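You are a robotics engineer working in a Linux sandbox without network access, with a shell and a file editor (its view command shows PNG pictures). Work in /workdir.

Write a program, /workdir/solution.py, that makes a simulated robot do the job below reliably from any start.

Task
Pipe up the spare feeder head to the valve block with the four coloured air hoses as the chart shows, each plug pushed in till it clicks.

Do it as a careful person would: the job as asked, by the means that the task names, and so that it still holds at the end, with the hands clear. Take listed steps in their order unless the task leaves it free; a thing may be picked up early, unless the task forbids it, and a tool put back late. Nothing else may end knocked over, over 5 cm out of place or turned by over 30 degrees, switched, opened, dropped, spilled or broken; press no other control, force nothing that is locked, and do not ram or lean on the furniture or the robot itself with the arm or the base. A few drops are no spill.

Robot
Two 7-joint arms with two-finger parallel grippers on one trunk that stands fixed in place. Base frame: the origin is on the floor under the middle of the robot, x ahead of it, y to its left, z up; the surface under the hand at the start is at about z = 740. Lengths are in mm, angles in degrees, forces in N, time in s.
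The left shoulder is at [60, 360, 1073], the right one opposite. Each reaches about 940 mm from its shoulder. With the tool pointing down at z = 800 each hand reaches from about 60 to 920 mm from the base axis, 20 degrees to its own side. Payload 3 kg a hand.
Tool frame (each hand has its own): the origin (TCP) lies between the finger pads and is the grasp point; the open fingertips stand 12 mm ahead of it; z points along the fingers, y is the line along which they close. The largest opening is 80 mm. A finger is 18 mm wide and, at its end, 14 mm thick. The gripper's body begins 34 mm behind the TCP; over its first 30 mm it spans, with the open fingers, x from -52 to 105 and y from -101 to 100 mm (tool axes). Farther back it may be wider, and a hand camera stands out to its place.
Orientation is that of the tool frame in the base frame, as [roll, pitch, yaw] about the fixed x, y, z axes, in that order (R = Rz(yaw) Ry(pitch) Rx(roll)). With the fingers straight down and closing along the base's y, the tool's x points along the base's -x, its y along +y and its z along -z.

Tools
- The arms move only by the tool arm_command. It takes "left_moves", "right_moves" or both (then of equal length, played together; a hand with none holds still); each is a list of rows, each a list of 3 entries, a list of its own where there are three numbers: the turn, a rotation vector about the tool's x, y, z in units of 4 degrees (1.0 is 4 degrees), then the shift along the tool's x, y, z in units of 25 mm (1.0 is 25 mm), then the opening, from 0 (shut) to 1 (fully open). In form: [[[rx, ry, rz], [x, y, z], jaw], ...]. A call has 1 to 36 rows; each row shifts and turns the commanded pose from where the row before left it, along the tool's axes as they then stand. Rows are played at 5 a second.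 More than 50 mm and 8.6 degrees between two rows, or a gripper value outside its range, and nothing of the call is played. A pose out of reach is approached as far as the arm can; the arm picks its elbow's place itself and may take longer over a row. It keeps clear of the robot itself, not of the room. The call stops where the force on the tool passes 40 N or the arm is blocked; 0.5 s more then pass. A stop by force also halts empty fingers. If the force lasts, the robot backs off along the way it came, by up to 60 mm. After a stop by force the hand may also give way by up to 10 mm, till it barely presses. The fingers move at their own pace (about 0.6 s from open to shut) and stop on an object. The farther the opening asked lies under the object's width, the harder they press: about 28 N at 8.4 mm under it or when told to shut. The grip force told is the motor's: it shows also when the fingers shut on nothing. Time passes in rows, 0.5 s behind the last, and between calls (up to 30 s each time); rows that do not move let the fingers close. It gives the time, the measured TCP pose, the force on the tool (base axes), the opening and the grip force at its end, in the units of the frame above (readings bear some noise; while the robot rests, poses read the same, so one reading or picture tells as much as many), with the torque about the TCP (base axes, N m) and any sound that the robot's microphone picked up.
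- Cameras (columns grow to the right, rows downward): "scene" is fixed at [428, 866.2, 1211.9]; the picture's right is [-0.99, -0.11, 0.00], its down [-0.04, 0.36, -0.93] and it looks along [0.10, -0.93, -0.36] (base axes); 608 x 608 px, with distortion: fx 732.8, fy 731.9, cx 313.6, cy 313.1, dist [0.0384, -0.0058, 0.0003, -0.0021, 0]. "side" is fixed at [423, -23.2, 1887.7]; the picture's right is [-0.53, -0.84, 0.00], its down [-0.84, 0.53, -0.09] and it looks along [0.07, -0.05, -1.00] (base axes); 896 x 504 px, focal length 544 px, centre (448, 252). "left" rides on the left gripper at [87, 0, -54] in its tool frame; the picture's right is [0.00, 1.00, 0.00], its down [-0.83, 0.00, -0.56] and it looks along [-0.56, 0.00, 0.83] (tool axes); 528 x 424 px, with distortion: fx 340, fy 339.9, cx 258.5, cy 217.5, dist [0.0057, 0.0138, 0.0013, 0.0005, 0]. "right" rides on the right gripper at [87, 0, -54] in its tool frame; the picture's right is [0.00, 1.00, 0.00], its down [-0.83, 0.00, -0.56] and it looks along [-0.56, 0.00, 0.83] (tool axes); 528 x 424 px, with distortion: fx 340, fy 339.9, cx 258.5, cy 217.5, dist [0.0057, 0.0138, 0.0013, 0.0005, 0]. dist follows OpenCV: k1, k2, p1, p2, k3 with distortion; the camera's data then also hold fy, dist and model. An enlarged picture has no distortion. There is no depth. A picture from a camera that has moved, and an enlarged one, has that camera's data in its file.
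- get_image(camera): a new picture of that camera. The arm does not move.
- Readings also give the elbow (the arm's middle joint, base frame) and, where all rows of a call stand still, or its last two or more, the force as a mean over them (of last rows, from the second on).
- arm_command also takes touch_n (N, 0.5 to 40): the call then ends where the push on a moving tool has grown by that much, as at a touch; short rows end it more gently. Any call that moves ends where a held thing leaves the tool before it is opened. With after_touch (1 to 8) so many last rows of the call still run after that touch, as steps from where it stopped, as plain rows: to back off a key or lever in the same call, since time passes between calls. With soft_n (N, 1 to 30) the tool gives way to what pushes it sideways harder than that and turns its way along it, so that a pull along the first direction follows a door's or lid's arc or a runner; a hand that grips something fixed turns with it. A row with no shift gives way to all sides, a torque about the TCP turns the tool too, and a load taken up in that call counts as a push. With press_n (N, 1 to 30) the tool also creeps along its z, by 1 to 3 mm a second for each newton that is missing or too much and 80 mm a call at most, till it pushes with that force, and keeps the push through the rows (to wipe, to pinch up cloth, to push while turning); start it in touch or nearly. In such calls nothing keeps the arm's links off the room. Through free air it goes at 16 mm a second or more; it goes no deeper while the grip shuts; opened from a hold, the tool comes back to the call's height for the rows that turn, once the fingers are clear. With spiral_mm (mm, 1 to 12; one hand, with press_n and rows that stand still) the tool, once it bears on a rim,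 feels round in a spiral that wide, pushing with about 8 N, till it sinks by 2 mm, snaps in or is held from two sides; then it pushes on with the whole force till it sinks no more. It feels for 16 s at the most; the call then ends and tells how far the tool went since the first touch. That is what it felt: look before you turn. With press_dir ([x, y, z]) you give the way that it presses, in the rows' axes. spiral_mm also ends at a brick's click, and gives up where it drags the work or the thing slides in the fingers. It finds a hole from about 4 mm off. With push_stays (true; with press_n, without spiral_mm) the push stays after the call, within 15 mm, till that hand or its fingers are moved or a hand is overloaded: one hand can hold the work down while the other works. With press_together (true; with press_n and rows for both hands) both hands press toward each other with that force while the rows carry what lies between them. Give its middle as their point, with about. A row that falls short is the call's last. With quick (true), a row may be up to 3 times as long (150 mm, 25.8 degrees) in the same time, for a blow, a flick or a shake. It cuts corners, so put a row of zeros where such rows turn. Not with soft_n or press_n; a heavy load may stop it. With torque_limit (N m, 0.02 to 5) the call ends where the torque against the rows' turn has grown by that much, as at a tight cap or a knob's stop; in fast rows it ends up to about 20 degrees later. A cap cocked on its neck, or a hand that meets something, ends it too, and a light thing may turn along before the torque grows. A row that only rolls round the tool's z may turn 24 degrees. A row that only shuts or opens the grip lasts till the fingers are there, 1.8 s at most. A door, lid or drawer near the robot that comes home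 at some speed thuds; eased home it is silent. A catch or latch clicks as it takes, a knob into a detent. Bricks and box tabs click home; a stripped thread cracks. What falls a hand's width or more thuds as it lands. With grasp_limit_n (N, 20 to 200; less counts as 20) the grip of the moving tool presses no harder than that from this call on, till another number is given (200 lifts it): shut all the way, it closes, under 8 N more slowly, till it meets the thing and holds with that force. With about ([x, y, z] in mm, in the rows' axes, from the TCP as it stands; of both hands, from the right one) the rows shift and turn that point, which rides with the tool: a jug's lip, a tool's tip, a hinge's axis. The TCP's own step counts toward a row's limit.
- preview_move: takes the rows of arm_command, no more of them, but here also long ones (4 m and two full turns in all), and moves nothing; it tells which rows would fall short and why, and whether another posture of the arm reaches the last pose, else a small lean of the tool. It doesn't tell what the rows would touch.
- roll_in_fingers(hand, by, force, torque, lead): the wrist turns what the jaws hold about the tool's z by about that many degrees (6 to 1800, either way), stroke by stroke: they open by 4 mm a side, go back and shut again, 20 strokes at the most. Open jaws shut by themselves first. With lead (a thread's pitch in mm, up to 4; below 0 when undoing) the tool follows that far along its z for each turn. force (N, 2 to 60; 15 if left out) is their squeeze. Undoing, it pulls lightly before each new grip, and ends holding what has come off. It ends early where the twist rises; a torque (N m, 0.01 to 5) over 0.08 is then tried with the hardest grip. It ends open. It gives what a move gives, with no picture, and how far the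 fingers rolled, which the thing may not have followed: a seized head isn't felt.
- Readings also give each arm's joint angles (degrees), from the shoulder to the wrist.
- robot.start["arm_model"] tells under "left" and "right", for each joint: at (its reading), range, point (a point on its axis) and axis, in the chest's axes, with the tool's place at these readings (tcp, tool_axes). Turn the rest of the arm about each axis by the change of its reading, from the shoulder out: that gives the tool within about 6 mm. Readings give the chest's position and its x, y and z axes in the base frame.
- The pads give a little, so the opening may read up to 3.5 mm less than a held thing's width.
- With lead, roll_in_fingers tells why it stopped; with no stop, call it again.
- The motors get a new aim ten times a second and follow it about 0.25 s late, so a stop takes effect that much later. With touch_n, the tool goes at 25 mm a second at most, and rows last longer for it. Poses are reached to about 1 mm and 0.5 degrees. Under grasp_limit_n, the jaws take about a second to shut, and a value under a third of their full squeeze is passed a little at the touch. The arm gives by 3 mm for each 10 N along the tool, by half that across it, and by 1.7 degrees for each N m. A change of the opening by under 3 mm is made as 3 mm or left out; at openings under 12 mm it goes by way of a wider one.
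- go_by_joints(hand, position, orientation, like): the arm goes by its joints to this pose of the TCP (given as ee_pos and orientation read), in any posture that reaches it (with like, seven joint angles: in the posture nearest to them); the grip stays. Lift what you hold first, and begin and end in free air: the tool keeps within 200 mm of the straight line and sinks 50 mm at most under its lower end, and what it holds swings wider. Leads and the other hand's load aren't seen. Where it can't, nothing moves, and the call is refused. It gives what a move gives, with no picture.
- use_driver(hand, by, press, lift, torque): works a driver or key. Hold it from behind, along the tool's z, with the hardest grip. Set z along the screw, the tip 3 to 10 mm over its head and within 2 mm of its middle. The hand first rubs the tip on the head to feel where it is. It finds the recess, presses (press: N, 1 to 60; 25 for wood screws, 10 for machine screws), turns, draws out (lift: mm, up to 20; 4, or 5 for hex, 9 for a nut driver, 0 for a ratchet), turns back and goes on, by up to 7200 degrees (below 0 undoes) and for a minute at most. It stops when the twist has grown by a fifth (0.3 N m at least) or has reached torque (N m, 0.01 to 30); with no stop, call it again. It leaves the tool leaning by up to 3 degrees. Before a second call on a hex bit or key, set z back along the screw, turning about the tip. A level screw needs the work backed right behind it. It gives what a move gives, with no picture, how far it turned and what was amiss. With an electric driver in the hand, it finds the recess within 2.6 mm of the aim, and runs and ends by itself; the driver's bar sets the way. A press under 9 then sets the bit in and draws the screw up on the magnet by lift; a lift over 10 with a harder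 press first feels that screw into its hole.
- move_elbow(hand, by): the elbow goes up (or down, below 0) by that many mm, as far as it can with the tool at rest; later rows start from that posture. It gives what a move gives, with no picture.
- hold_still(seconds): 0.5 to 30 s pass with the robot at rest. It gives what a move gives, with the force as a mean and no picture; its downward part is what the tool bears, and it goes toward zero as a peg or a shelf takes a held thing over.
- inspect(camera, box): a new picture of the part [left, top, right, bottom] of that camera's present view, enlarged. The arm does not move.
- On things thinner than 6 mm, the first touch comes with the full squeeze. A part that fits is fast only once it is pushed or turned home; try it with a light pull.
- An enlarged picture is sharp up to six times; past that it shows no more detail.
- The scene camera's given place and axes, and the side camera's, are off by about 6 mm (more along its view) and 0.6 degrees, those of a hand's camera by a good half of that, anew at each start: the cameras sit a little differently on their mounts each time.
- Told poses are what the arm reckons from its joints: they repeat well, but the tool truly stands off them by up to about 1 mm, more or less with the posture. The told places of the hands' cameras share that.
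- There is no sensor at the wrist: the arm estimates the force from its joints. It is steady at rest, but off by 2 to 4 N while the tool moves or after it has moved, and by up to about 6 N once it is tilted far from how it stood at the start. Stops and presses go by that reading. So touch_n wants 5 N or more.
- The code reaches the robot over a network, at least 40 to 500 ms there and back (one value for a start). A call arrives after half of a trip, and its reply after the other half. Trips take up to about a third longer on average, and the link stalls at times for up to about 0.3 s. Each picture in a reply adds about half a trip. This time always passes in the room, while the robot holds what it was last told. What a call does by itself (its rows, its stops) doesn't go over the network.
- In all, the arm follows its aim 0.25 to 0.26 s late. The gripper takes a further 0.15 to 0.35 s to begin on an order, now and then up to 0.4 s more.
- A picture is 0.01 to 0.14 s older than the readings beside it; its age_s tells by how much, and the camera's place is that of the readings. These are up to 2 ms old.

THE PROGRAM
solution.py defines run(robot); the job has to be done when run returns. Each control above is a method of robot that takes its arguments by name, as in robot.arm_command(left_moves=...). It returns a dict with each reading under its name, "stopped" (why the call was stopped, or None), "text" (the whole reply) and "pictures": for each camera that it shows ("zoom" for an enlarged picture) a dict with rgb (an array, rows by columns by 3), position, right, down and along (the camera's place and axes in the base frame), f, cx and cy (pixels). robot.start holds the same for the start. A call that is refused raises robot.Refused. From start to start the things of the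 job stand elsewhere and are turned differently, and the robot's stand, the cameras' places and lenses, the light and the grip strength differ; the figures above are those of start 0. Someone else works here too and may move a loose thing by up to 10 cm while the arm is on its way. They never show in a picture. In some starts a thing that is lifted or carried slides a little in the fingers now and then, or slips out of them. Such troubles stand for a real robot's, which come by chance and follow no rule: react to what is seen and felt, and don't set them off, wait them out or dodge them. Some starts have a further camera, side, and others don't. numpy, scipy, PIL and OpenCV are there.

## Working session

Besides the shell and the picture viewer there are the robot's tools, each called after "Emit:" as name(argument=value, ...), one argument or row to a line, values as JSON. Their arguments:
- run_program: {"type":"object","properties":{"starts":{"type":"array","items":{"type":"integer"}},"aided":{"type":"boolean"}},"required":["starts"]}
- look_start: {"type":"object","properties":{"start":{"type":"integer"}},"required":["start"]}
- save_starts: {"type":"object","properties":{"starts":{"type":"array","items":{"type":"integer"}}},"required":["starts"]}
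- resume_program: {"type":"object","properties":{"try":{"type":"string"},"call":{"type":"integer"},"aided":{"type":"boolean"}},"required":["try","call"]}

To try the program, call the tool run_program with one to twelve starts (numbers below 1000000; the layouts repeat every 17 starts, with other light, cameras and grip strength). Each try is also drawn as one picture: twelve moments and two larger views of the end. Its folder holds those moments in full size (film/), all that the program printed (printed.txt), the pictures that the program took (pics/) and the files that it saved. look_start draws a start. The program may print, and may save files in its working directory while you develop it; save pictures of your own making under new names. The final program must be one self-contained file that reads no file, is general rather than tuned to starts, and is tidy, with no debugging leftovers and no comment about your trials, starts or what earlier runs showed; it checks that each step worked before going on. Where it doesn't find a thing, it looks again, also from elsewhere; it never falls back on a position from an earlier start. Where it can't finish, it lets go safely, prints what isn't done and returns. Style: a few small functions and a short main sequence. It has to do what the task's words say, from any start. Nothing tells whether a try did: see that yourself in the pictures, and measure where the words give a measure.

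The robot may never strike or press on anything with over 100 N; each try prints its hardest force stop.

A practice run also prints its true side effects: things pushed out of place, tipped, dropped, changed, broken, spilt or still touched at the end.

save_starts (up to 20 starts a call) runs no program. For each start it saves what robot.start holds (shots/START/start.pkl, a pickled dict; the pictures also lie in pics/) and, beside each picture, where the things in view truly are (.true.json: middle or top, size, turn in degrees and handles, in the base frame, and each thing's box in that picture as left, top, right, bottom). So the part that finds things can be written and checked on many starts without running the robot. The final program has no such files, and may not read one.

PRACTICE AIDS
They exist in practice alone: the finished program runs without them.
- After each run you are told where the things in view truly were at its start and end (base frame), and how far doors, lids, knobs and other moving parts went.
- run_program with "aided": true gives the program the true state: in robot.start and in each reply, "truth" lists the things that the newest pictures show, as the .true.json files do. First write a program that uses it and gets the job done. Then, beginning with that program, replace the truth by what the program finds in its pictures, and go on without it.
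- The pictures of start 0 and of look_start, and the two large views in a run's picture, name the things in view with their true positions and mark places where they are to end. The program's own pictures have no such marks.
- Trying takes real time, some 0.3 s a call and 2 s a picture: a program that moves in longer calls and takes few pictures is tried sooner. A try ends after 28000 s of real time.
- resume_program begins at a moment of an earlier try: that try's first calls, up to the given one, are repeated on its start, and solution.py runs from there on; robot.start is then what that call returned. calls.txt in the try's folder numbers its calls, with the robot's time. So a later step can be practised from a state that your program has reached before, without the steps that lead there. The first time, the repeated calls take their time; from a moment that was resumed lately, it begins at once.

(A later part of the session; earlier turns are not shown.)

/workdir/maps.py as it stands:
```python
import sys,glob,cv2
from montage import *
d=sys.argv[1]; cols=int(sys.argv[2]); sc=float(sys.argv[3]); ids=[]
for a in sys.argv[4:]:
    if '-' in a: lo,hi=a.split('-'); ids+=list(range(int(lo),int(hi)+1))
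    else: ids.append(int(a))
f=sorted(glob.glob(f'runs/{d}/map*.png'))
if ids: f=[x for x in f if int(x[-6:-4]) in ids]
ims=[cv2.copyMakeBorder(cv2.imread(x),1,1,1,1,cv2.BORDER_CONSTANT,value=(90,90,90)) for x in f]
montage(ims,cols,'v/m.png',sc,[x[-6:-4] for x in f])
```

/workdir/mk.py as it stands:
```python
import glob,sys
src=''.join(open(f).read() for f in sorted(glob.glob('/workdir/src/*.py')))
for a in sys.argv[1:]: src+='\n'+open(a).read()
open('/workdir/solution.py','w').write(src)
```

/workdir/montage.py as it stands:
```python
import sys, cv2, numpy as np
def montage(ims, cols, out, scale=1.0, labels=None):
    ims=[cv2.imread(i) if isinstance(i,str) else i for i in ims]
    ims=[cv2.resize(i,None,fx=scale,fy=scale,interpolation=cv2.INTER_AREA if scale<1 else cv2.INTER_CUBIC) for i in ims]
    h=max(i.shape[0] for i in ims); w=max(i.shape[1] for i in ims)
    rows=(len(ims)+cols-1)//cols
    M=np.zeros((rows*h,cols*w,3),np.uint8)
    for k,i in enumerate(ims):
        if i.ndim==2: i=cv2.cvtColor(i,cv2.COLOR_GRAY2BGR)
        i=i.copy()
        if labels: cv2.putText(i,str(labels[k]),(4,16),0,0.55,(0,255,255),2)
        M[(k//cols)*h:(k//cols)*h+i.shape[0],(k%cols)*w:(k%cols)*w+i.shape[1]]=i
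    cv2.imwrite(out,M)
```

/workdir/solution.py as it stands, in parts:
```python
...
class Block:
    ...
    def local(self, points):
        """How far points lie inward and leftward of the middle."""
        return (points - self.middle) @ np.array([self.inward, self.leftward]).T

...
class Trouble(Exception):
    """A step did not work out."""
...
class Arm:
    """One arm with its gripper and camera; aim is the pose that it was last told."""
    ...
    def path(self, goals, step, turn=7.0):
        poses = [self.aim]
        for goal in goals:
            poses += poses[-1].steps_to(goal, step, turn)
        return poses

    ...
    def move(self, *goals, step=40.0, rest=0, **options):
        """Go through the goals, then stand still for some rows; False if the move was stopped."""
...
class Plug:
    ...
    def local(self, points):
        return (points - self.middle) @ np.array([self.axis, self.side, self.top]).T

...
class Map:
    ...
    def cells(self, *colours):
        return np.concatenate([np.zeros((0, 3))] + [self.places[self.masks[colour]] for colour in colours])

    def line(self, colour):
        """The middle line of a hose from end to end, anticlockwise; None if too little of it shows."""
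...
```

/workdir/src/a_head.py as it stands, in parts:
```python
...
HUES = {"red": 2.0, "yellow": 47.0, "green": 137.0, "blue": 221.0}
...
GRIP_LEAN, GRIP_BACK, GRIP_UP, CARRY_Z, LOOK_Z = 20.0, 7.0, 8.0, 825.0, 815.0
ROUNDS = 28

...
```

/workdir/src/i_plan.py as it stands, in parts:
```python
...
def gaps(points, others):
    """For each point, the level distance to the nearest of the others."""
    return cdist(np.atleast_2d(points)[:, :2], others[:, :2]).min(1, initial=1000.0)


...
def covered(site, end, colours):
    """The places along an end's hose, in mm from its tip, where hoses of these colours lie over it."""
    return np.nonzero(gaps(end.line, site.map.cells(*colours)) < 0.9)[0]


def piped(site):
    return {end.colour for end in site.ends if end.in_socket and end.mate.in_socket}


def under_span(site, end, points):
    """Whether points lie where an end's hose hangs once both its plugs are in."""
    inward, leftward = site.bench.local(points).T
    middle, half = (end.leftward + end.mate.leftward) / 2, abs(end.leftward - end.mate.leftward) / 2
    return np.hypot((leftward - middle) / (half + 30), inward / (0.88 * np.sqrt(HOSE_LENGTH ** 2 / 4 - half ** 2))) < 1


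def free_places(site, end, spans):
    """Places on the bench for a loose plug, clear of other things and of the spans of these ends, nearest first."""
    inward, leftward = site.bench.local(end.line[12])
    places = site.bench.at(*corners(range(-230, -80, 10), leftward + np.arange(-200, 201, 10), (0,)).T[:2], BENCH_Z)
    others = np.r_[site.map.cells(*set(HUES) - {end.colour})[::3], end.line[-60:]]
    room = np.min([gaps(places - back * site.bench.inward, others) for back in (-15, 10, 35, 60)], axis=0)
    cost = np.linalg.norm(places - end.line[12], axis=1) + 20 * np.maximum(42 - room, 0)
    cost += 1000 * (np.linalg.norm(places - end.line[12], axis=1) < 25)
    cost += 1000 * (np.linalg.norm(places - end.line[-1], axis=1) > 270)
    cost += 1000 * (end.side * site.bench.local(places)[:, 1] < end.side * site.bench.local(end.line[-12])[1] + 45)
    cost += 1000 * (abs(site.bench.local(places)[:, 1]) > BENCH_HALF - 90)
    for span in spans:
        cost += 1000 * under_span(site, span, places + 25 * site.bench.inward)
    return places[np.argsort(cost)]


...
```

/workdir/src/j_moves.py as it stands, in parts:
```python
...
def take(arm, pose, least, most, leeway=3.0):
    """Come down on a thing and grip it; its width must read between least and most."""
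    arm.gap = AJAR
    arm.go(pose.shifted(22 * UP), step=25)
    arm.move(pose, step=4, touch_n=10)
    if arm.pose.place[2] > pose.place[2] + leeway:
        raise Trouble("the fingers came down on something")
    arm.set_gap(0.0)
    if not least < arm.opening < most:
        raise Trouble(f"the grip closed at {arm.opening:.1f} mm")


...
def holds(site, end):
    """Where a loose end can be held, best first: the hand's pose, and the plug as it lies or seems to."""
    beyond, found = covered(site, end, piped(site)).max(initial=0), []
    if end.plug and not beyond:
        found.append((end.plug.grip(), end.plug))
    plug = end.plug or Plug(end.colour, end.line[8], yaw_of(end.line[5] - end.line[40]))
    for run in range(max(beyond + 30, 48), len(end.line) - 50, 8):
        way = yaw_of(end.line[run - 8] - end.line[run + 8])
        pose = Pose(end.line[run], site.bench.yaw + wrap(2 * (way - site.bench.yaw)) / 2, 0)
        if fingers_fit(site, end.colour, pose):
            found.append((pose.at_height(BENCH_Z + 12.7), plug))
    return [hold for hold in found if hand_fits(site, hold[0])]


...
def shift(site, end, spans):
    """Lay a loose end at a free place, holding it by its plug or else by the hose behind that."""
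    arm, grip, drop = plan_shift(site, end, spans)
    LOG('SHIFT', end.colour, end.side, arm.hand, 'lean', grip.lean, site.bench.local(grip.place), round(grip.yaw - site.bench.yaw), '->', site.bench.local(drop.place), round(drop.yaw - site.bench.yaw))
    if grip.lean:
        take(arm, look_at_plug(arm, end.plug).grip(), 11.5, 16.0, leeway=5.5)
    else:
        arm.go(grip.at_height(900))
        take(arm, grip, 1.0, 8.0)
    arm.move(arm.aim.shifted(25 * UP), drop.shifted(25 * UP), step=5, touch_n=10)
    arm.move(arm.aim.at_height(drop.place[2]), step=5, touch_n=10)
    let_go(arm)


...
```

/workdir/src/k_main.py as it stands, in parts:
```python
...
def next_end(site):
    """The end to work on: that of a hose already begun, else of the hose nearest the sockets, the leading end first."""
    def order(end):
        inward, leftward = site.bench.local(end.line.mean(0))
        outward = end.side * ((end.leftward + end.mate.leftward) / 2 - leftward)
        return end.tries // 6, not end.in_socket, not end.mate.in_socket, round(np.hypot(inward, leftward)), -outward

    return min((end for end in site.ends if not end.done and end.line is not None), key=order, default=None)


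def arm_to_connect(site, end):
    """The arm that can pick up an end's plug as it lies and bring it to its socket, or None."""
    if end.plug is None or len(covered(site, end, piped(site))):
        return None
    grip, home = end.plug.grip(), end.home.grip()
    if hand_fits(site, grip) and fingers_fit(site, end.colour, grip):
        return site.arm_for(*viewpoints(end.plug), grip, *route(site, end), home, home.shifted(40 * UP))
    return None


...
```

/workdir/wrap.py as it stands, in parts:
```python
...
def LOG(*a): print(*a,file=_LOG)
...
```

```bash
cd /workdir && cat > ed.py <<'E'
def sub(f,a,b):
    f='/workdir/src/'+f; s=open(f).read(); assert s.count(a)==1,(f,a,s.count(a)); open(f,'w').write(s.replace(a,b))
E
python3 - <<'E'
from ed import sub
sub('i_plan.py','''def under_span(''','''def pinned(site, end):
    """Up to how far from its tip an end's half of the hose lies under piped hoses; 0 if it does not."""
    places = covered(site, end, piped(site) - {end.colour})
    return places[places < len(end.line) / 2].max(initial=0)


def under_span(''')
sub('i_plan.py','range(-230, -80, 10)','range(-230, -100, 10)')
sub('i_plan.py','''    others = np.r_[site.map.cells(*set(HUES) - {end.colour})[::3], end.line[-60:]]
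    room = np.min([gaps(places - back * site.bench.inward, others) for back in (-15, 10, 35, 60)], axis=0)
    cost = np.linalg.norm(places - end.line[12], axis=1) + 20 * np.maximum(42 - room, 0)
    cost += 1000 * (np.linalg.norm(places - end.line[12], axis=1) < 25)
''','''    ways, others = places - end.line[12], site.map.cells(*set(HUES) - {end.colour})[::5]
    room = np.min([gaps(places - back * site.bench.inward, np.r_[others, end.line[-60:]]) for back in (-15, 10, 35, 60)], 0)
    trail = np.min([gaps(end.line[run] + ways * (1 - run / len(end.line)), others) for run in range(0, len(end.line), 15)], 0)
    cost = np.linalg.norm(ways, axis=1) + 20 * np.maximum(42 - room, 0) + 100 * (trail < 15)
    cost += 1000 * (np.linalg.norm(ways, axis=1) < 25)
''')
sub('j_moves.py','covered(site, end, piped(site)).max(initial=0), []','pinned(site, end), []')
sub('j_moves.py','arm.move(pose, step=4, touch_n=10)','arm.move(pose, step=2, touch_n=10)')
sub('j_moves.py','take(arm, grip, 1.0, 8.0)','take(arm, grip, 1.0, 11.0)')
sub('k_main.py','''    """The end to work on: that of a hose already begun, else of the hose nearest the sockets, the leading end first."""
    def order(end):
        inward, leftward = site.bench.local(end.line.mean(0))
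        outward = end.side * ((end.leftward + end.mate.leftward) / 2 - leftward)
        return end.tries // 6, not end.in_socket, not end.mate.in_socket, round(np.hypot(inward, leftward)), -outward
''','''    """The end to work on: that of a hose already begun, else of the uppermost hose nearest the sockets.

    Of its two ends, one that lies under piped hoses comes first, else the one that leads on the way to the sockets.
    """
    def order(end):
        inward, leftward = site.bench.local(end.line.mean(0))
        outward = end.side * ((end.leftward + end.mate.leftward) / 2 - leftward)
        beneath = len(covered(site, end, set(HUES) - piped(site) - {end.colour})) > 0
        return (end.tries // 6, not end.in_socket, not end.mate.in_socket, beneath, round(np.hypot(inward, leftward)),
                not pinned(site, end), -outward)
''')
sub('k_main.py','''    if end.plug is None or len(covered(site, end, piped(site))):''','''    if end.plug is None or (pinned(site, end) and end.misses < 3):''')
sub('a_head.py','ROUNDS = 28','ROUNDS = 40')
E
cat > inject.py <<'E'

# ======== development: let go of a carried plug now and then, to exercise the recovery
_go=Arm.go; _st=dict(rng=None,left=3)
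def _go2(self,*goals,**k):
    if _st['rng'] is None: _st['rng']=np.random.default_rng(int(self.robot.start['pictures']['left']['rgb'].sum()))
    r=_st['rng']
    if len(goals)==4 and k.get('step')==20 and _st['left'] and r.random()<0.35:
        _st['left']-=1
        poses=self.path(goals,20); n=int(r.uniform(0.3,1.0)*(len(poses)-1))+1
        self.move(*poses[1:n+1],step=21)
        self.gap=20.0; self.move(rest=2); self.gap=0.0; self.move(rest=2)
        LOG('TROUBLE-INJECTED drop at',n,'of',len(poses)-1)
        raise Trouble('injected')
    return _go(self,*goals,**k)
Arm.go=_go2
E
python3 mk.py wrap.py inject.py && python3 -m py_compile solution.py
```

```text
(no output)
```

Emit:
run_program(
  starts=[31,20,21,22,26,27,28,29],
  aided=true,
)

```text
start 31: the program ran to its end; ended at 676 s after 456 calls; force stops 0; side effects: none; picture: runs/021_start31/film.png
truly, at the start (base frame, mm): red air hose middle [395.0, 2.0, 743.0]; red hose plug middle [481.0, 86.0, 747.0], turned -68.0 degrees; red hose plug middle [515.0, 2.0, 747.0], turned -68.0 degrees; blue air hose middle [448.0, 289.0, 743.0]; blue hose plug middle [495.0, 400.0, 747.0], turned -45.0 degrees; blue hose plug middle [559.0, 337.0, 747.0], turned -45.0 degrees; yellow air hose middle [385.0, 153.0, 744.0]; yellow hose plug middle [445.0, 257.0, 748.0], turned -52.0 degrees; yellow hose plug middle [501.0, 187.0, 747.0], turned -51.0 degrees; green air hose middle [393.0, -233.0, 743.0]; green hose plug middle [478.0, -147.0, 747.0], turned -66.0 degrees; green hose plug middle [514.0, -230.0, 747.0], turned -66.0 degrees; hose chart middle [777.0, 49.0, 913.0], turned -84.0 degrees
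truly, at the end (base frame, mm): red air hose middle [490.0, 132.0, 772.0]; red hose plug middle [557.0, 288.0, 790.0], turned -84.0 degrees; red hose plug middle [584.0, -9.0, 790.0], turned -86.0 degrees; blue air hose middle [469.0, 130.0, 769.0]; blue hose plug middle [561.0, 242.0, 790.0], turned -85.0 degrees; blue hose plug middle [580.0, 37.0, 790.0], turned -85.0 degrees; yellow air hose middle [497.0, 41.0, 774.0]; yellow hose plug middle [565.0, 196.0, 790.0], turned -84.0 degrees; yellow hose plug middle [592.0, -100.0, 790.0], turned -86.0 degrees; green air hose middle [476.0, 40.0, 772.0]; green hose plug middle [569.0, 151.0, 790.0], turned -85.0 degrees; green hose plug middle [588.0, -55.0, 790.0], turned -85.0 degrees; hose chart middle [777.0, 49.0, 913.0], turned -84.0 degrees
All eight plugs are clicked in.

start 20: the program ran to its end; ended at 626 s after 420 calls; force stops 0; side effects: none; picture: runs/021_start20/film.png
truly, at the start (base frame, mm): red air hose middle [475.0, -28.0, 743.0]; red hose plug middle [595.0, -27.0, 747.0], turned -111.0 degrees; red hose plug middle [562.0, -110.0, 747.0], turned -111.0 degrees; blue air hose middle [313.0, 415.0, 741.0]; blue hose plug middle [433.0, 413.0, 747.0], turned -112.0 degrees; blue hose plug middle [399.0, 331.0, 747.0], turned -112.0 degrees; yellow air hose middle [486.0, 221.0, 743.0]; yellow hose plug middle [568.0, 309.0, 747.0], turned -65.0 degrees; yellow hose plug middle [606.0, 228.0, 747.0], turned -65.0 degrees; green air hose middle [584.0, -181.0, 743.0]; green hose plug middle [698.0, -145.0, 747.0], turned -94.0 degrees; green hose plug middle [692.0, -234.0, 747.0], turned -94.0 degrees; hose chart middle [910.0, 37.0, 913.0], turned -94.0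 degrees
truly, at the end (base frame, mm): red air hose middle [559.0, 147.0, 774.0]; red hose plug middle [619.0, 306.0, 790.0], turned -81.0 degrees; red hose plug middle [661.0, 12.0, 790.0], turned -83.0 degrees; blue air hose middle [539.0, 143.0, 772.0]; blue hose plug middle [626.0, 261.0, 790.0], turned -82.0 degrees; blue hose plug middle [655.0, 57.0, 790.0], turned -82.0 degrees; yellow air hose middle [574.0, 57.0, 772.0]; yellow hose plug middle [632.0, 215.0, 790.0], turned -81.0 degrees; yellow hose plug middle [675.0, -80.0, 790.0], turned -82.0 degrees; green air hose middle [553.0, 54.0, 769.0]; green hose plug middle [639.0, 170.0, 790.0], turned -82.0 degrees; green hose plug middle [668.0, -34.0, 790.0], turned -82.0 degrees; hose chart middle [910.0, 37.0, 913.0], turned -94.0 degrees
All eight plugs are clicked in.

start 21: the program ran to its end; ended at 588 s after 401 calls; force stops 0; side effects: none; picture: runs/021_start21/film.png
truly, at the start (base frame, mm): red air hose middle [544.0, -75.0, 743.0]; red hose plug middle [664.0, -65.0, 747.0], turned -107.0 degrees; red hose plug middle [638.0, -151.0, 747.0], turned -107.0 degrees; blue air hose middle [499.0, 404.0, 741.0]; blue hose plug middle [617.0, 381.0, 747.0], turned -123.0 degrees; blue hose plug middle [569.0, 306.0, 747.0], turned -123.0 degrees; yellow air hose middle [492.0, 139.0, 743.0]; yellow hose plug middle [612.0, 124.0, 747.0], turned -119.0 degrees; yellow hose plug middle [568.0, 45.0, 747.0], turned -119.0 degrees; green air hose middle [396.0, -285.0, 743.0]; green hose plug middle [516.0, -280.0, 747.0], turned -109.0 degrees; green hose plug middle [486.0, -364.0, 747.0], turned -109.0 degrees
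truly, at the end (base frame, mm): red air hose middle [628.0, 58.0, 771.0]; red hose plug middle [742.0, 183.0, 790.0], turned -103.0 degrees; red hose plug middle [670.0, -106.0, 790.0], turned -104.0 degrees; blue air hose middle [607.0, 63.0, 772.0]; blue hose plug middle [731.0, 139.0, 790.0], turned -105.0 degrees; blue hose plug middle [681.0, -61.0, 790.0], turned -104.0 degrees; yellow air hose middle [605.0, -31.0, 773.0]; yellow hose plug middle [720.0, 94.0, 790.0], turned -104.0 degrees; yellow hose plug middle [648.0, -195.0, 790.0], turned -105.0 degrees; green air hose middle [586.0, -25.0, 770.0]; green hose plug middle [709.0, 49.0, 790.0], turned -104.0 degrees; green hose plug middle [659.0, -151.0, 790.0], turned -104.0 degrees
All eight plugs are clicked in.

start 22: the program ran to its end; ended at 735 s after 440 calls; force stops 0; side effects: none; picture: runs/021_start22/film.png
truly, at the start (base frame, mm): red air hose middle [556.0, 34.0, 750.0]; red hose plug middle [675.0, 65.0, 747.0], turned -103.0 degrees; red hose plug middle [655.0, -23.0, 747.0], turned -103.0 degrees; blue air hose middle [599.0, 381.0, 743.0]; blue hose plug middle [718.0, 402.0, 747.0], turned -102.0 degrees; blue hose plug middle [699.0, 314.0, 747.0], turned -102.0 degrees; yellow air hose middle [451.0, -45.0, 743.0]; yellow hose plug middle [517.0, 57.0, 747.0], turned -54.0 degrees; yellow hose plug middle [569.0, -16.0, 747.0], turned -54.0 degrees; green air hose middle [479.0, -219.0, 743.0]; green hose plug middle [595.0, -187.0, 747.0], turned -96.0 degrees; green hose plug middle [585.0, -277.0, 747.0], turned -96.0 degrees
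truly, at the end (base frame, mm): red air hose middle [609.0, 66.0, 773.0]; red hose plug middle [680.0, 222.0, 790.0], turned -85.0 degrees; red hose plug middle [699.0, -75.0, 790.0], turned -87.0 degrees; blue air hose middle [587.0, 66.0, 773.0]; blue hose plug middle [683.0, 176.0, 790.0], turned -86.0 degrees; blue hose plug middle [696.0, -29.0, 790.0], turned -87.0 degrees; yellow air hose middle [613.0, -24.0, 775.0]; yellow hose plug middle [686.0, 130.0, 790.0], turned -86.0 degrees; yellow hose plug middle [705.0, -167.0, 790.0], turned -87.0 degrees; green air hose middle [595.0, -32.0, 772.0]; green hose plug middle [689.0, 84.0, 790.0], turned -85.0 degrees; green hose plug middle [702.0, -121.0, 790.0], turned -86.0 degrees; hose chart middle [929.0, -5.0, 913.0], turned -73.0 degrees
All eight plugs are clicked in.

start 26: the program ran to its end; ended at 1125 s after 774 calls; force stops 0; side effects: none; picture: runs/021_start26/film.png
truly, at the start (base frame, mm): red air hose middle [622.0, -47.0, 743.0]; red hose plug middle [742.0, -49.0, 747.0], turned -113.0 degrees; red hose plug middle [708.0, -132.0, 747.0], turned -113.0 degrees; blue air hose middle [536.0, 282.0, 743.0]; blue hose plug middle [637.0, 348.0, 747.0], turned -79.0 degrees; blue hose plug middle [654.0, 259.0, 747.0], turned -79.0 degrees; yellow air hose middle [474.0, 166.0, 743.0]; yellow hose plug middle [591.0, 197.0, 747.0], turned -97.0 degrees; yellow hose plug middle [580.0, 108.0, 747.0], turned -97.0 degrees; green air hose middle [693.0, -398.0, 743.0]; green hose plug middle [781.0, -316.0, 747.0], turned -69.0 degrees; green hose plug middle [813.0, -400.0, 747.0], turned -69.0 degrees
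truly, at the end (base frame, mm): red air hose middle [566.0, -102.0, 748.0]; red hose plug middle [457.0, -89.0, 624.0], turned 12.0 degrees; red hose plug middle [756.0, -64.0, 790.0], turned -80.0 degrees; blue air hose middle [630.0, 64.0, 770.0]; blue hose plug middle [713.0, 184.0, 790.0], turned -80.0 degrees; blue hose plug middle [748.0, -19.0, 790.0], turned -81.0 degrees; yellow air hose middle [665.0, -22.0, 776.0]; yellow hose plug middle [721.0, 138.0, 790.0], turned -79.0 degrees; yellow hose plug middle [772.0, -155.0, 790.0], turned -81.0 degrees; green air hose middle [644.0, -25.0, 776.0]; green hose plug middle [729.0, 93.0, 790.0], turned -79.0 degrees; green hose plug middle [764.0, -109.0, 790.0], turned -81.0 degrees; hose chart middle [943.0, 146.0, 913.0], turned -90.0 degrees
Not done: red plug

start 27: the program ran to its end; ended at 1348 s after 889 calls; force stops 0; side effects: none; picture: runs/021_start27/film.png
truly, at the start (base frame, mm): red air hose middle [499.0, -4.0, 743.0]; red hose plug middle [619.0, -7.0, 747.0], turned -113.0 degrees; red hose plug middle [584.0, -90.0, 747.0], turned -113.0 degrees; blue air hose middle [605.0, 423.0, 743.0]; blue hose plug middle [720.0, 389.0, 747.0], turned -129.0 degrees; blue hose plug middle [664.0, 318.0, 747.0], turned -129.0 degrees; yellow air hose middle [427.0, 31.0, 745.0]; yellow hose plug middle [542.0, 66.0, 747.0], turned -95.0 degrees; yellow hose plug middle [536.0, -22.0, 748.0], turned -96.0 degrees; green air hose middle [354.0, -309.0, 741.0]; green hose plug middle [467.0, -269.0, 747.0], turned -93.0 degrees; green hose plug middle [463.0, -358.0, 747.0], turned -92.0 degrees
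truly, at the end (base frame, mm): red air hose middle [366.0, -17.0, 740.0]; red hose plug middle [499.0, 63.0, 748.0], turned -77.0 degrees; red hose plug middle [436.0, -136.0, 748.0], turned -117.0 degrees; blue air hose middle [566.0, 19.0, 770.0]; blue hose plug middle [675.0, 115.0, 790.0], turned -93.0 degrees; blue hose plug middle [661.0, -90.0, 790.0], turned -95.0 degrees; yellow air hose middle [362.0, -21.0, 738.0]; yellow hose plug middle [495.0, 42.0, 748.0], turned -84.0 degrees; yellow hose plug middle [427.0, -152.0, 747.0], turned -133.0 degrees; green air hose middle [561.0, -71.0, 766.0]; green hose plug middle [669.0, 23.0, 790.0], turned -94.0 degrees; green hose plug middle [654.0, -182.0, 790.0], turned -94.0 degrees
Not done: red plug, red plug, yellow plug, yellow plug

start 28: the program ran to its end; ended at 589 s after 398 calls; force stops 0; side effects: none; picture: runs/021_start28/film.png
truly, at the start (base frame, mm): red air hose middle [478.0, -177.0, 743.0]; red hose plug middle [597.0, -191.0, 747.0], turned -119.0 degrees; red hose plug middle [554.0, -270.0, 747.0], turned -119.0 degrees; blue air hose middle [462.0, 273.0, 743.0]; blue hose plug middle [571.0, 324.0, 747.0], turned -86.0 degrees; blue hose plug middle [576.0, 235.0, 747.0], turned -86.0 degrees; yellow air hose middle [367.0, 61.0, 742.0]; yellow hose plug middle [479.0, 104.0, 747.0], turned -91.0 degrees; yellow hose plug middle [478.0, 15.0, 747.0], turned -91.0 degrees; green air hose middle [334.0, -266.0, 742.0]; green hose plug middle [451.0, -238.0, 747.0], turned -98.0 degrees; green hose plug middle [438.0, -326.0, 747.0], turned -98.0 degrees; hose chart middle [877.0, -8.0, 913.0], turned -93.0 degrees
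truly, at the end (base frame, mm): red air hose middle [559.0, 8.0, 771.0]; red hose plug middle [651.0, 149.0, 790.0], turned -94.0 degrees; red hose plug middle [627.0, -147.0, 790.0], turned -95.0 degrees; blue air hose middle [538.0, -1.0, 773.0]; blue hose plug middle [647.0, 104.0, 790.0], turned -94.0 degrees; blue hose plug middle [630.0, -102.0, 790.0], turned -94.0 degrees; yellow air hose middle [550.0, -84.0, 773.0]; yellow hose plug middle [644.0, 58.0, 790.0], turned -94.0 degrees; yellow hose plug middle [619.0, -238.0, 790.0], turned -96.0 degrees; green air hose middle [530.0, -81.0, 770.0]; green hose plug middle [640.0, 12.0, 790.0], turned -95.0 degrees; green hose plug middle [623.0, -193.0, 790.0], turned -95.0 degrees; hose chart middle [877.0, -8.0, 913.0], turned -93.0 degrees
All eight plugs are clicked in.

start 29: the program ran to its end; ended at 672 s after 482 calls; force stops 0; side effects: none; picture: runs/021_start29/film.png
truly, at the start (base frame, mm): red air hose middle [502.0, -175.0, 743.0]; red hose plug middle [571.0, -76.0, 747.0], turned -57.0 degrees; red hose plug middle [620.0, -152.0, 747.0], turned -57.0 degrees; blue air hose middle [362.0, 334.0, 743.0]; blue hose plug middle [474.0, 378.0, 747.0], turned -90.0 degrees; blue hose plug middle [474.0, 288.0, 747.0], turned -90.0 degrees; yellow air hose middle [480.0, 146.0, 743.0]; yellow hose plug middle [587.0, 203.0, 747.0], turned -83.0 degrees; yellow hose plug middle [597.0, 114.0, 747.0], turned -83.0 degrees; green air hose middle [594.0, -385.0, 743.0]; green hose plug middle [648.0, -278.0, 747.0], turned -49.0 degrees; green hose plug middle [707.0, -345.0, 747.0], turned -49.0 degrees
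truly, at the end (base frame, mm): red air hose middle [575.0, 56.0, 775.0]; red hose plug middle [618.0, 220.0, 790.0], turned -75.0 degrees; red hose plug middle [690.0, -68.0, 790.0], turned -77.0 degrees; blue air hose middle [554.0, 50.0, 773.0]; blue hose plug middle [629.0, 176.0, 790.0], turned -76.0 degrees; blue hose plug middle [678.0, -24.0, 790.0], turned -76.0 degrees; yellow air hose middle [595.0, -31.0, 775.0]; yellow hose plug middle [640.0, 131.0, 790.0], turned -75.0 degrees; yellow hose plug middle [712.0, -158.0, 790.0], turned -77.0 degrees; green air hose middle [586.0, -49.0, 768.0]; green hose plug middle [651.0, 87.0, 790.0], turned -76.0 degrees; green hose plug middle [701.0, -113.0, 790.0], turned -76.0 degrees; hose chart middle [885.0, -2.0, 913.0], turned -67.0 degrees
All eight plugs are clicked in.
```

```bash
cd /workdir && cat > ev.sh <<'E'
#!/bin/bash
grep -E '^(SURVEY|CONNECT|SHIFT|TROUBLE|PUSH)' runs/$1/log.txt | awk '/^SURVEY/{printf "\n%s/%s ",$2,$4;next}{printf "%s; ",$0}' | sed 's/  */ /g' | cut -c1-170; echo
E
chmod +x ev.sh; ./ev.sh 021_start26 | head -24; ./ev.sh 021_start27 | head -30; for d in runs/021_*; do echo $d $(grep -c SURVEY $d/log.txt) "$(grep ^TROUBLE $d/log.txt | grep -v INJ| cut -c9-40 | sort | uniq -c | tr -s '\n ' '; ')"; done
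```

```text
0/0 SHIFT red 1 left lean 0.0 [-98.2 -26.3] -43 -> [-187.3 -26.1] -43; 
1/0 CONNECT red 1 left [-108.3 -78. ] -33; TROUBLE-INJECTED drop at 11 of 26; TROUBLE injected; 
2/0 CONNECT red 1 left [-117.4 23.3] -10; TROUBLE-INJECTED drop at 19 of 20; TROUBLE injected; 
3/0 CONNECT red -1 left [-163.7 -3.9] -66; TROUBLE-INJECTED drop at 11 of 20; TROUBLE injected; 
4/0 CONNECT red -1 left [-130.7 -65.7] -47; 
5/1 SHIFT red 1 right lean 0.0 [-194.3 48.1] 59 -> [-280. -17.3] 40; 
6/1 SHIFT red 1 left lean 0.0 [-243.2 -113.3] -9 -> [-206.8 -70. ] -54; TROUBLE the grip closed at 0.0 mm; 
7/1 SHIFT red 1 left lean 0.0 [-227.4 -115.8] -6 -> [-197.2 -83. ] -51; TROUBLE the grip closed at 0.0 mm; 
8/1 CONNECT yellow -1 right [-206.3 31. ] -47; 
9/2 CONNECT yellow 1 left [-160.2 9.5] 69; 
10/3 CONNECT blue -1 left [-54.1 234.3] 4; 
11/4 CONNECT blue 1 left [-167.6 147.2] 68; 
12/5 CONNECT green 1 right [ -28. -355.] 8; 
13/6 CONNECT green -1 right [-196.2 -180.6] -84; 
14/7 SHIFT red 1 left lean 0.0 [-211.5 -115.9] 0 -> [-186.5 -94.1] -45; TROUBLE the grip closed at 0.0 mm; 
15/7 SHIFT red 1 left lean 0.0 [-195.3 -115.6] -1 -> [-174.8 -105.3] -46; TROUBLE the grip closed at 0.0 mm; 
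16/7 SHIFT red 1 left lean 0.0 [-179.4 -116.7] -3 -> [-164.7 -117.1] -48; TROUBLE the grip closed at 0.0 mm; 
17/7 SHIFT red 1 left lean 0.0 [-164.2 -116.7] -2 -> [-153.7 -128.4] -47; TROUBLE the grip closed at 0.0 mm; 
18/7 SHIFT red 1 left lean 0.0 [-235.3 -113.7] -8 -> [-201.7 -75.8] -53; TROUBLE the grip closed at 0.0 mm; 
19/7 SHIFT red 1 left lean 0.0 [-219.5 -116.1] -3 -> [-192.2 -88.6] -48; TROUBLE the grip closed at 0.0 mm; 
20/7 SHIFT red 1 left lean 0.0 [-203.5 -116.1] 0 -> [-180.7 -100.1] -45; TROUBLE the grip closed at 0.0 mm; 
21/7 SHIFT red 1 left lean 0.0 [-187.2 -116.8] -2 -> [-169.8 -111.7] -47; TROUBLE the grip closed at 0.0 mm; 
22/7 SHIFT red 1 left lean 0.0 [-171.4 -116.9] -2 -> [-158.7 -123.2] -47; TROUBLE the grip closed at 0.0 mm; 

0/0 SHIFT red 1 right lean 20.0 [-61.6 24.6] -21 -> [-116.9 151.3] -10; 
1/0 SHIFT red -1 right lean 20.0 [-93. -53.9] -30 -> [-216.8 50.5] -15; 
2/0 CONNECT green 1 left [-191.7 -248.5] -1; 
3/1 CONNECT green -1 left [-202.9 -157.7] -84; 
4/2 SHIFT red 1 right lean 20.0 [-120.4 141.5] -5 -> [-117. 173.] -2; 
5/2 CONNECT blue -1 left [-34. 353.4] -32; 
6/3 SHIFT blue 1 right lean 20.0 [-177.3 174.5] 75 -> [-135.6 191.9] 37; 
7/3 CONNECT blue 1 right [-130.5 194.7] 67; 
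8/4 SHIFT red -1 right lean 20.0 [-207.9 32.6] -19 -> [-236.9 -33.6] -9; TROUBLE the fingers came down on something; 
9/4 SHIFT red -1 right lean 0.0 [-292.6 163.8] 83 -> [-280. 89.9] 83; 
10/4 SHIFT red 1 right lean 20.0 [-115.1 148.6] 20 -> [-126.9 181.7] 10; TROUBLE the fingers came down on something; 
11/4 SHIFT yellow -1 left lean 20.0 [-169.3 -35.5] -16 -> [-226.9 -68.5] -8; TROUBLE the fingers came down on something; 
12/4 SHIFT yellow -1 left lean 20.0 [-170.4 -35.8] -14 -> [-226.9 -68.7] -7; TROUBLE the fingers came down on something; 
13/4 SHIFT yellow -1 left lean 20.0 [-173.6 -39.7] -17 -> [-226.9 -64.3] -8; TROUBLE the fingers came down on something; 
14/4 SHIFT yellow -1 left lean 20.0 [-173.6 -39.5] -17 -> [-226.9 -63.4] -8; TROUBLE the fingers came down on something; 
15/4 SHIFT yellow -1 left lean 20.0 [-173.7 -39.8] -16 -> [-226.9 -63.5] -8; TROUBLE the fingers came down on something; 
16/4 SHIFT yellow 1 right lean 20.0 [-131.8 137.4] 1 -> [-177. 189.3] 1; TROUBLE the fingers came down on something; 
17/4 SHIFT yellow -1 left lean 20.0 [-174.8 -39. ] -19 -> [-226.9 -63.3] -10; TROUBLE the fingers came down on something; 
18/4 SHIFT yellow 1 right lean 20.0 [-131.7 137.6] 2 -> [-177. 189.4] 1; TROUBLE the fingers came down on something; 
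19/4 SHIFT yellow 1 left lean 0.0 [-292.3 16.6] -82 -> [-280. 68.6] -82; 
20/4 SHIFT yellow 1 right lean 20.0 [-130.4 133.3] 8 -> [-237. 43.8] 4; TROUBLE the fingers came down on something; 
21/4 SHIFT yellow -1 right lean 20.0 [-262.1 -112.7] -74 -> [-225.6 19.4] -37; TROUBLE the fingers came down on something; 
22/4 SHIFT yellow -1 right lean 20.0 [-262.1 -112.4] -76 -> [-235.5 22.9] -38; TROUBLE the fingers came down on something; 
23/4 SHIFT red 1 right lean 0.0 [-222. 129.9] 8 -> [-280. 51.6] 8; 
24/4 SHIFT red 1 right lean 20.0 [-189.4 82.1] 16 -> [-216.9 113.8] 8; TROUBLE the fingers came down on something; 
25/4 SHIFT red 1 right lean 20.0 [-189.8 81.8] 17 -> [-216.9 113.7] 9; TROUBLE the fingers came down on something; 
26/4 SHIFT red 1 right lean 20.0 [-189.7 81.8] 14 -> [-217. 113.9] 7; TROUBLE the fingers came down on something; 
27/4 SHIFT red 1 right lean 20.0 [-189.8 81.9] 13 -> [-207. 119.7] 7; TROUBLE the fingers came down on something; 
28/4 SHIFT red 1 right lean 20.0 [-189.8 80.5] 21 -> [-206.9 119.2] 10; TROUBLE the fingers came down on something; 
runs/021_start20 16  3 injected; 1 the left hand did not arrive (ou;
runs/021_start21 15  2 injected;
runs/021_start22 17  3 injected;
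runs/021_start26 40  3 injected; 28 the grip closed at 0.0 mm;
runs/021_start27 40  29 the fingers came down on somethi;
runs/021_start28 15  3 injected;
runs/021_start29 19  3 injected;
runs/021_start31 18  3 injected;
```

```bash
cd /workdir && python3 maps.py 021_start27 2 0.6 0 1 2 4 5 8 10 11 20 24; cp v/m.png v/m27.png; python3 maps.py 021_start26 2 0.6 4 5 6 14; grep -B7 -m2 "TROUBLE the fingers" runs/021_start27/log.txt | grep -v "get_image\|inspect" | cut -c1-260
```

```text
# 258 420.9 r 5  [468.5, 14.2, 810.3] [-180.0, 20.0, 157.2] F [1.8, -2.2, -0.1] o 80.1 J [77, 30, -31, 130, -13, 18, 85] 
   lying [-1.3  1.   0.2] -2 -3.0 0.16
      truth-est [ 2.3 -0.1  0.4] yaw 0 tilt 86
# 261 423.0 r 2  [467.4, 16.0, 777.9] [-179.8, 20.0, 155.0] F [1.8, -2.3, 0.1] o 25.5 J [76, 35, -29, 128, -11, 16, 87] 
# 262 425.9 r 11 {'touch_n': 10} [467.5, 16.5, 763.0] [-179.8, 20.0, 155.1] F [0.5, -1.8, 0.4] o 25.5 J [75, 38, -28, 127, -11, 15, 88] ["stopped in row 10 (right hand): the force on the tool changed by as much as was asked; the commanded pose now lies on the 
TROUBLE the fingers came down on something
--
# 297 491.5 r 5  [569.2, 122.9, 810.7] [179.9, 20.0, -163.2] F [1.8, -2.6, -0.2] o 80.1 J [37, 42, 6, 102, -36, 21, 56] 
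   lying [-0.9  1.3 -0.1] 0 0.8 0.16
      truth-est [ 2.4 -1.3 -0.4] yaw 0 tilt 90
# 300 494.3 r 2  [567.5, 123.9, 777.5] [179.9, 20.3, -162.9] F [0.5, -3.1, 0.7] o 24.9 J [39, 46, 4, 100, -38, 18, 58] 
# 301 496.6 r 11 {'touch_n': 10} [568.4, 124.3, 773.3] [-179.9, 20.5, -162.7] F [1.6, -2.6, 3.1] o 24.9 J [39, 47, 3, 100, -38, 18, 59] ["stopped in row 8 (right hand): the force on the tool changed by as much as was asked; the commanded pose now lies on the r
TROUBLE the fingers came down on something
```

View /workdir/v/m27.png

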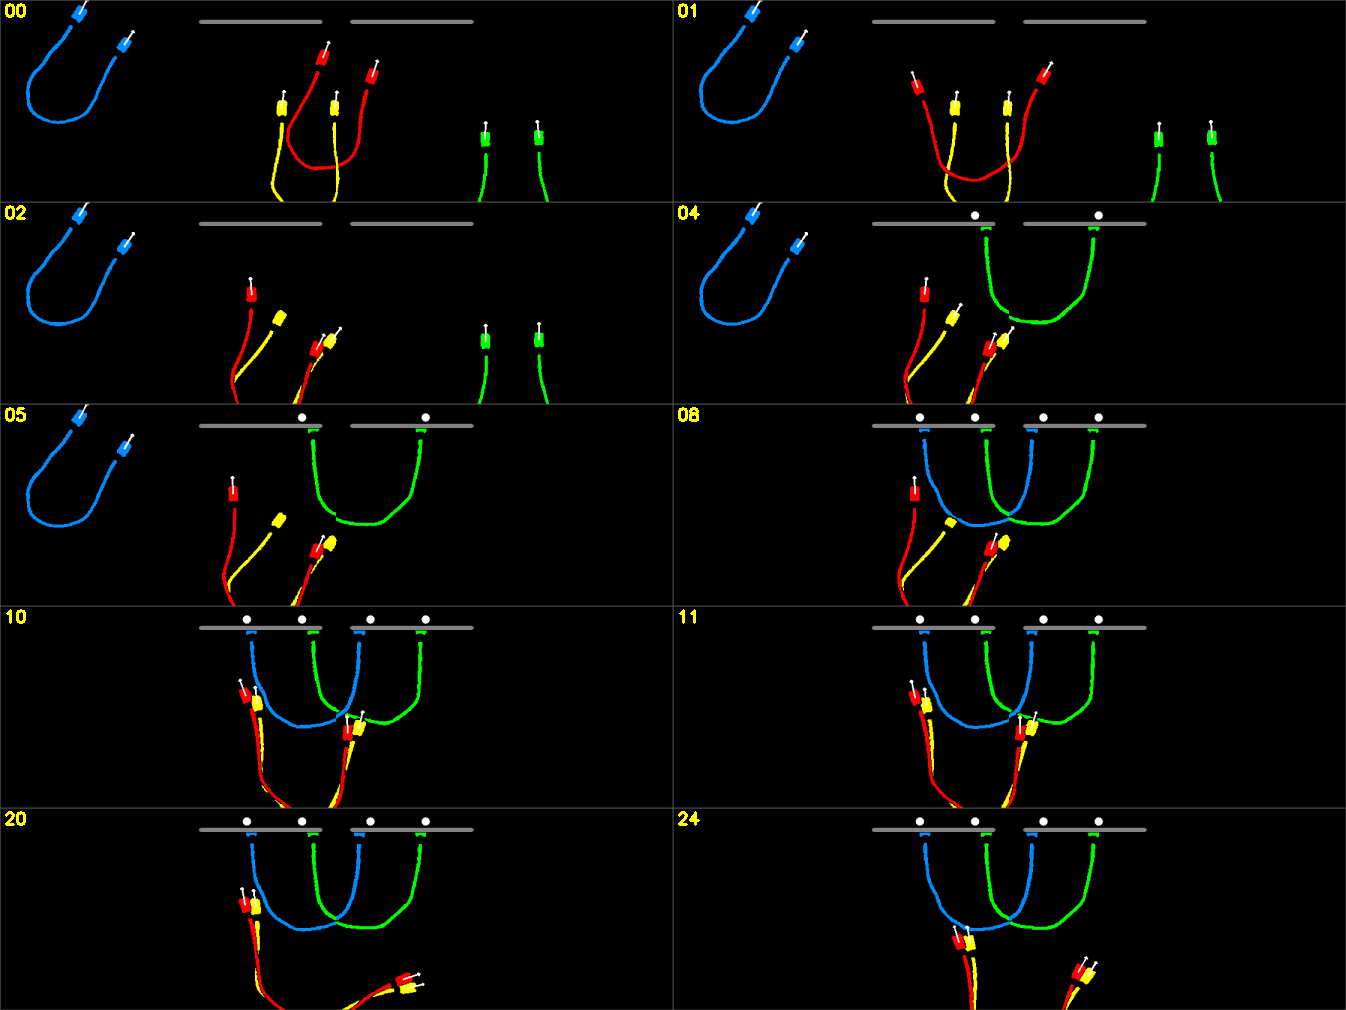

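View /workdir/v/m.png

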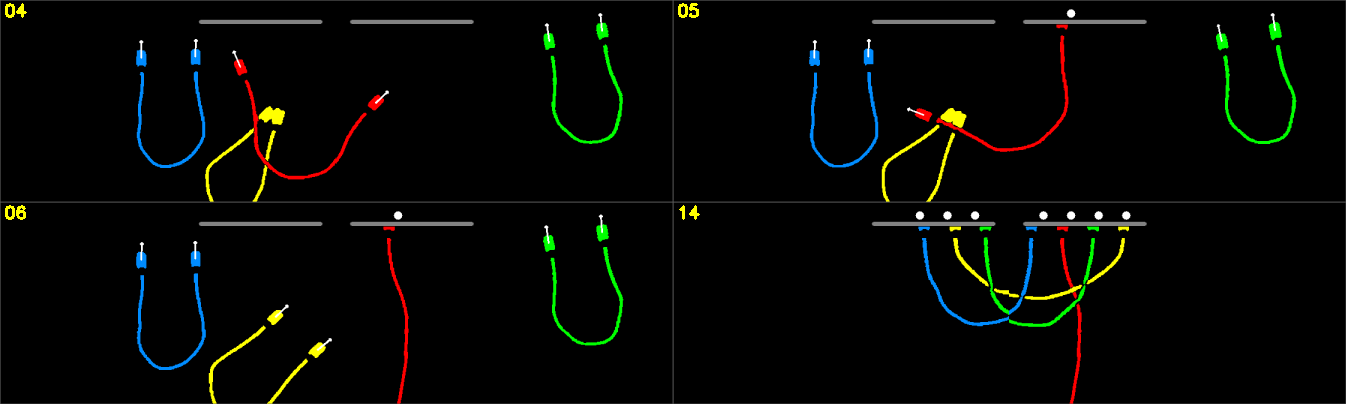

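```bash
cd /workdir && for f in runs/02[01]_start*/log.txt; do awk '/^SHIFT.*lean 0.0/{f=1;n=0} f&&/touch_n/{getline; match($0,/ o [0-9.]+/); printf "%s",substr($0,RSTART+2,RLENGTH-2); f=0} END{print ""}' $f | cut -c1-60; done | tr '\n' '|'; echo; awk '/^SURVEY 5/{f=1} f&&/^#.* J /{print} /^SURVEY 7/{exit}' runs/021_start26/log.txt | sed 's/ J .*//' | cut -c1-150; ls runs/021_start26/film; grep -n "SURVEY 6" -B6 runs/021_start26/log.txt | cut -c1-60
```

```text
| 4.2 4.2| 3.4|| 3.5 3.8 9.5 3.8|| 3.5 3.8 3.8 9.4 3.8|| 3.7 3.5 0.0 4.2| 3.8 4.1 4.1| 7.6 3.4| 3.5 3.5| 4.1 4.1 4.3 3.8 3.8| 3.5 3.5 0.0 0.0 0.0 0.0 0.0 0.0 0.0 0.0 0.0 0.0 0.0 0.0 0.0| 8.7 4.2 4.2| 4.0 4.0 4.0| 3.8 4.1 4.1 3.8| 3.5 3.3 4.0 4.0|
# 166 223.2 l 9  [467.0, 476.2, 1110.6] [179.9, -10.1, -170.0] F [0.4, 1.2, -0.1] o 79.6
# 168 225.9 r 10  [547.0, 53.6, 898.9] [-179.7, -0.2, -110.2] F [-2.1, 1.0, 0.9] o 80.0
# 169 227.7 r 6  [548.3, 53.0, 773.6] [180.0, -0.1, -110.6] F [-1.5, 0.2, 0.4] o 25.0
# 170 230.6 r 11 {'touch_n': 10} [548.2, 53.4, 752.8] [180.0, 0.0, -110.6] F [-1.8, -0.2, 4.1] o 25.0
# 171 232.0 r 2  [548.5, 53.2, 752.8] [180.0, 0.0, -110.6] F [-1.5, 0.4, 3.6] o 3.5
# 172 238.0 r 27 {'touch_n': 10} [474.6, -26.0, 778.2] [-179.9, 0.1, -130.4] F [0.5, 0.3, -1.0] o 3.5
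# 173 239.6 r 5 {'touch_n': 10} [475.0, -25.7, 753.5] [-179.9, 0.2, -130.4] F [0.9, 0.5, 0.9] o 3.5
# 174 241.0 r 2  [474.9, -25.8, 753.5] [-179.9, 0.2, -130.4] F [0.3, 0.5, 0.9] o 25.4
# 175 242.4 r 4  [474.7, -26.5, 793.5] [-179.9, 0.2, -130.4] F [-0.6, -0.3, -0.5] o 25.4
# 176 243.7 r 3  [474.4, -26.5, 909.0] [-179.9, 0.2, -130.3] F [-0.7, -0.9, 0.1] o 25.4
# 177 246.5 r 11  [677.0, -196.6, 1108.6] [-179.8, -24.7, -170.1] F [-0.4, 1.3, 1.1] o 80.0
# 178 248.9 l 9  [601.4, 235.5, 1110.3] [180.0, -24.6, -170.2] F [1.8, 0.6, -0.3] o 79.6
# 183 252.6 r 9  [633.1, -468.2, 1109.1] [-179.9, -10.1, -170.0] F [-2.2, 1.1, 0.5] o 80.0
# 185 255.5 l 11  [528.1, -114.8, 898.6] [179.7, -0.1, -179.6] F [0.4, -0.3, -0.3] o 79.6
# 186 257.4 l 6  [528.3, -114.5, 773.9] [179.8, -0.1, -179.6] F [0.2, -0.4, 0.0] o 25.4
# 187 260.2 l 11 {'touch_n': 10} [528.2, -114.3, 751.8] [179.8, -0.1, -179.6] F [-0.2, 1.3, 0.9] o 25.4
# 188 261.6 l 2  [528.2, -114.2, 751.6] [179.8, -0.1, -179.6] F [-0.2, 1.3, 0.9] o 0.0
# 189 263.0 l 2  [528.2, -114.2, 751.6] [179.8, -0.1, -179.6] F [-0.1, 1.3, 0.9] o 25.0
# 190 264.4 l 4  [528.1, -114.4, 791.2] [179.8, -0.1, -179.6] F [-0.3, 0.8, -1.9] o 25.0
# 191 265.6 l 3  [527.9, -114.5, 909.3] [179.9, 0.0, -179.5] F [0.1, -0.4, -1.0] o 25.0
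# 192 268.8 l 13  [600.7, 236.6, 1109.5] [179.9, -25.0, -170.0] F [2.0, 2.1, -1.3] o 80.0
# 193 271.3 r 9  [677.0, -196.4, 1109.0] [179.9, -25.1, -170.2] F [-0.9, 1.3, 1.3] o 80.0
00_0s.png
01_37s.png
02_87s.png
03_130s.png
04_180s.png
05_253s.png
06_401s.png
07_562s.png
08_696s.png
09_816s.png
10_1010s.png
11_1125s.png
191-# 178 248.9 l 9  [601.4, 235.5, 1110.3] [180.0, -24.6, -
192-# 179 get_image left
193-# 180 get_image right
194-# 181 inspect left
195-# 182 inspect right
196-   socket red -0.4 0.99
197:SURVEY 6 done 1
```

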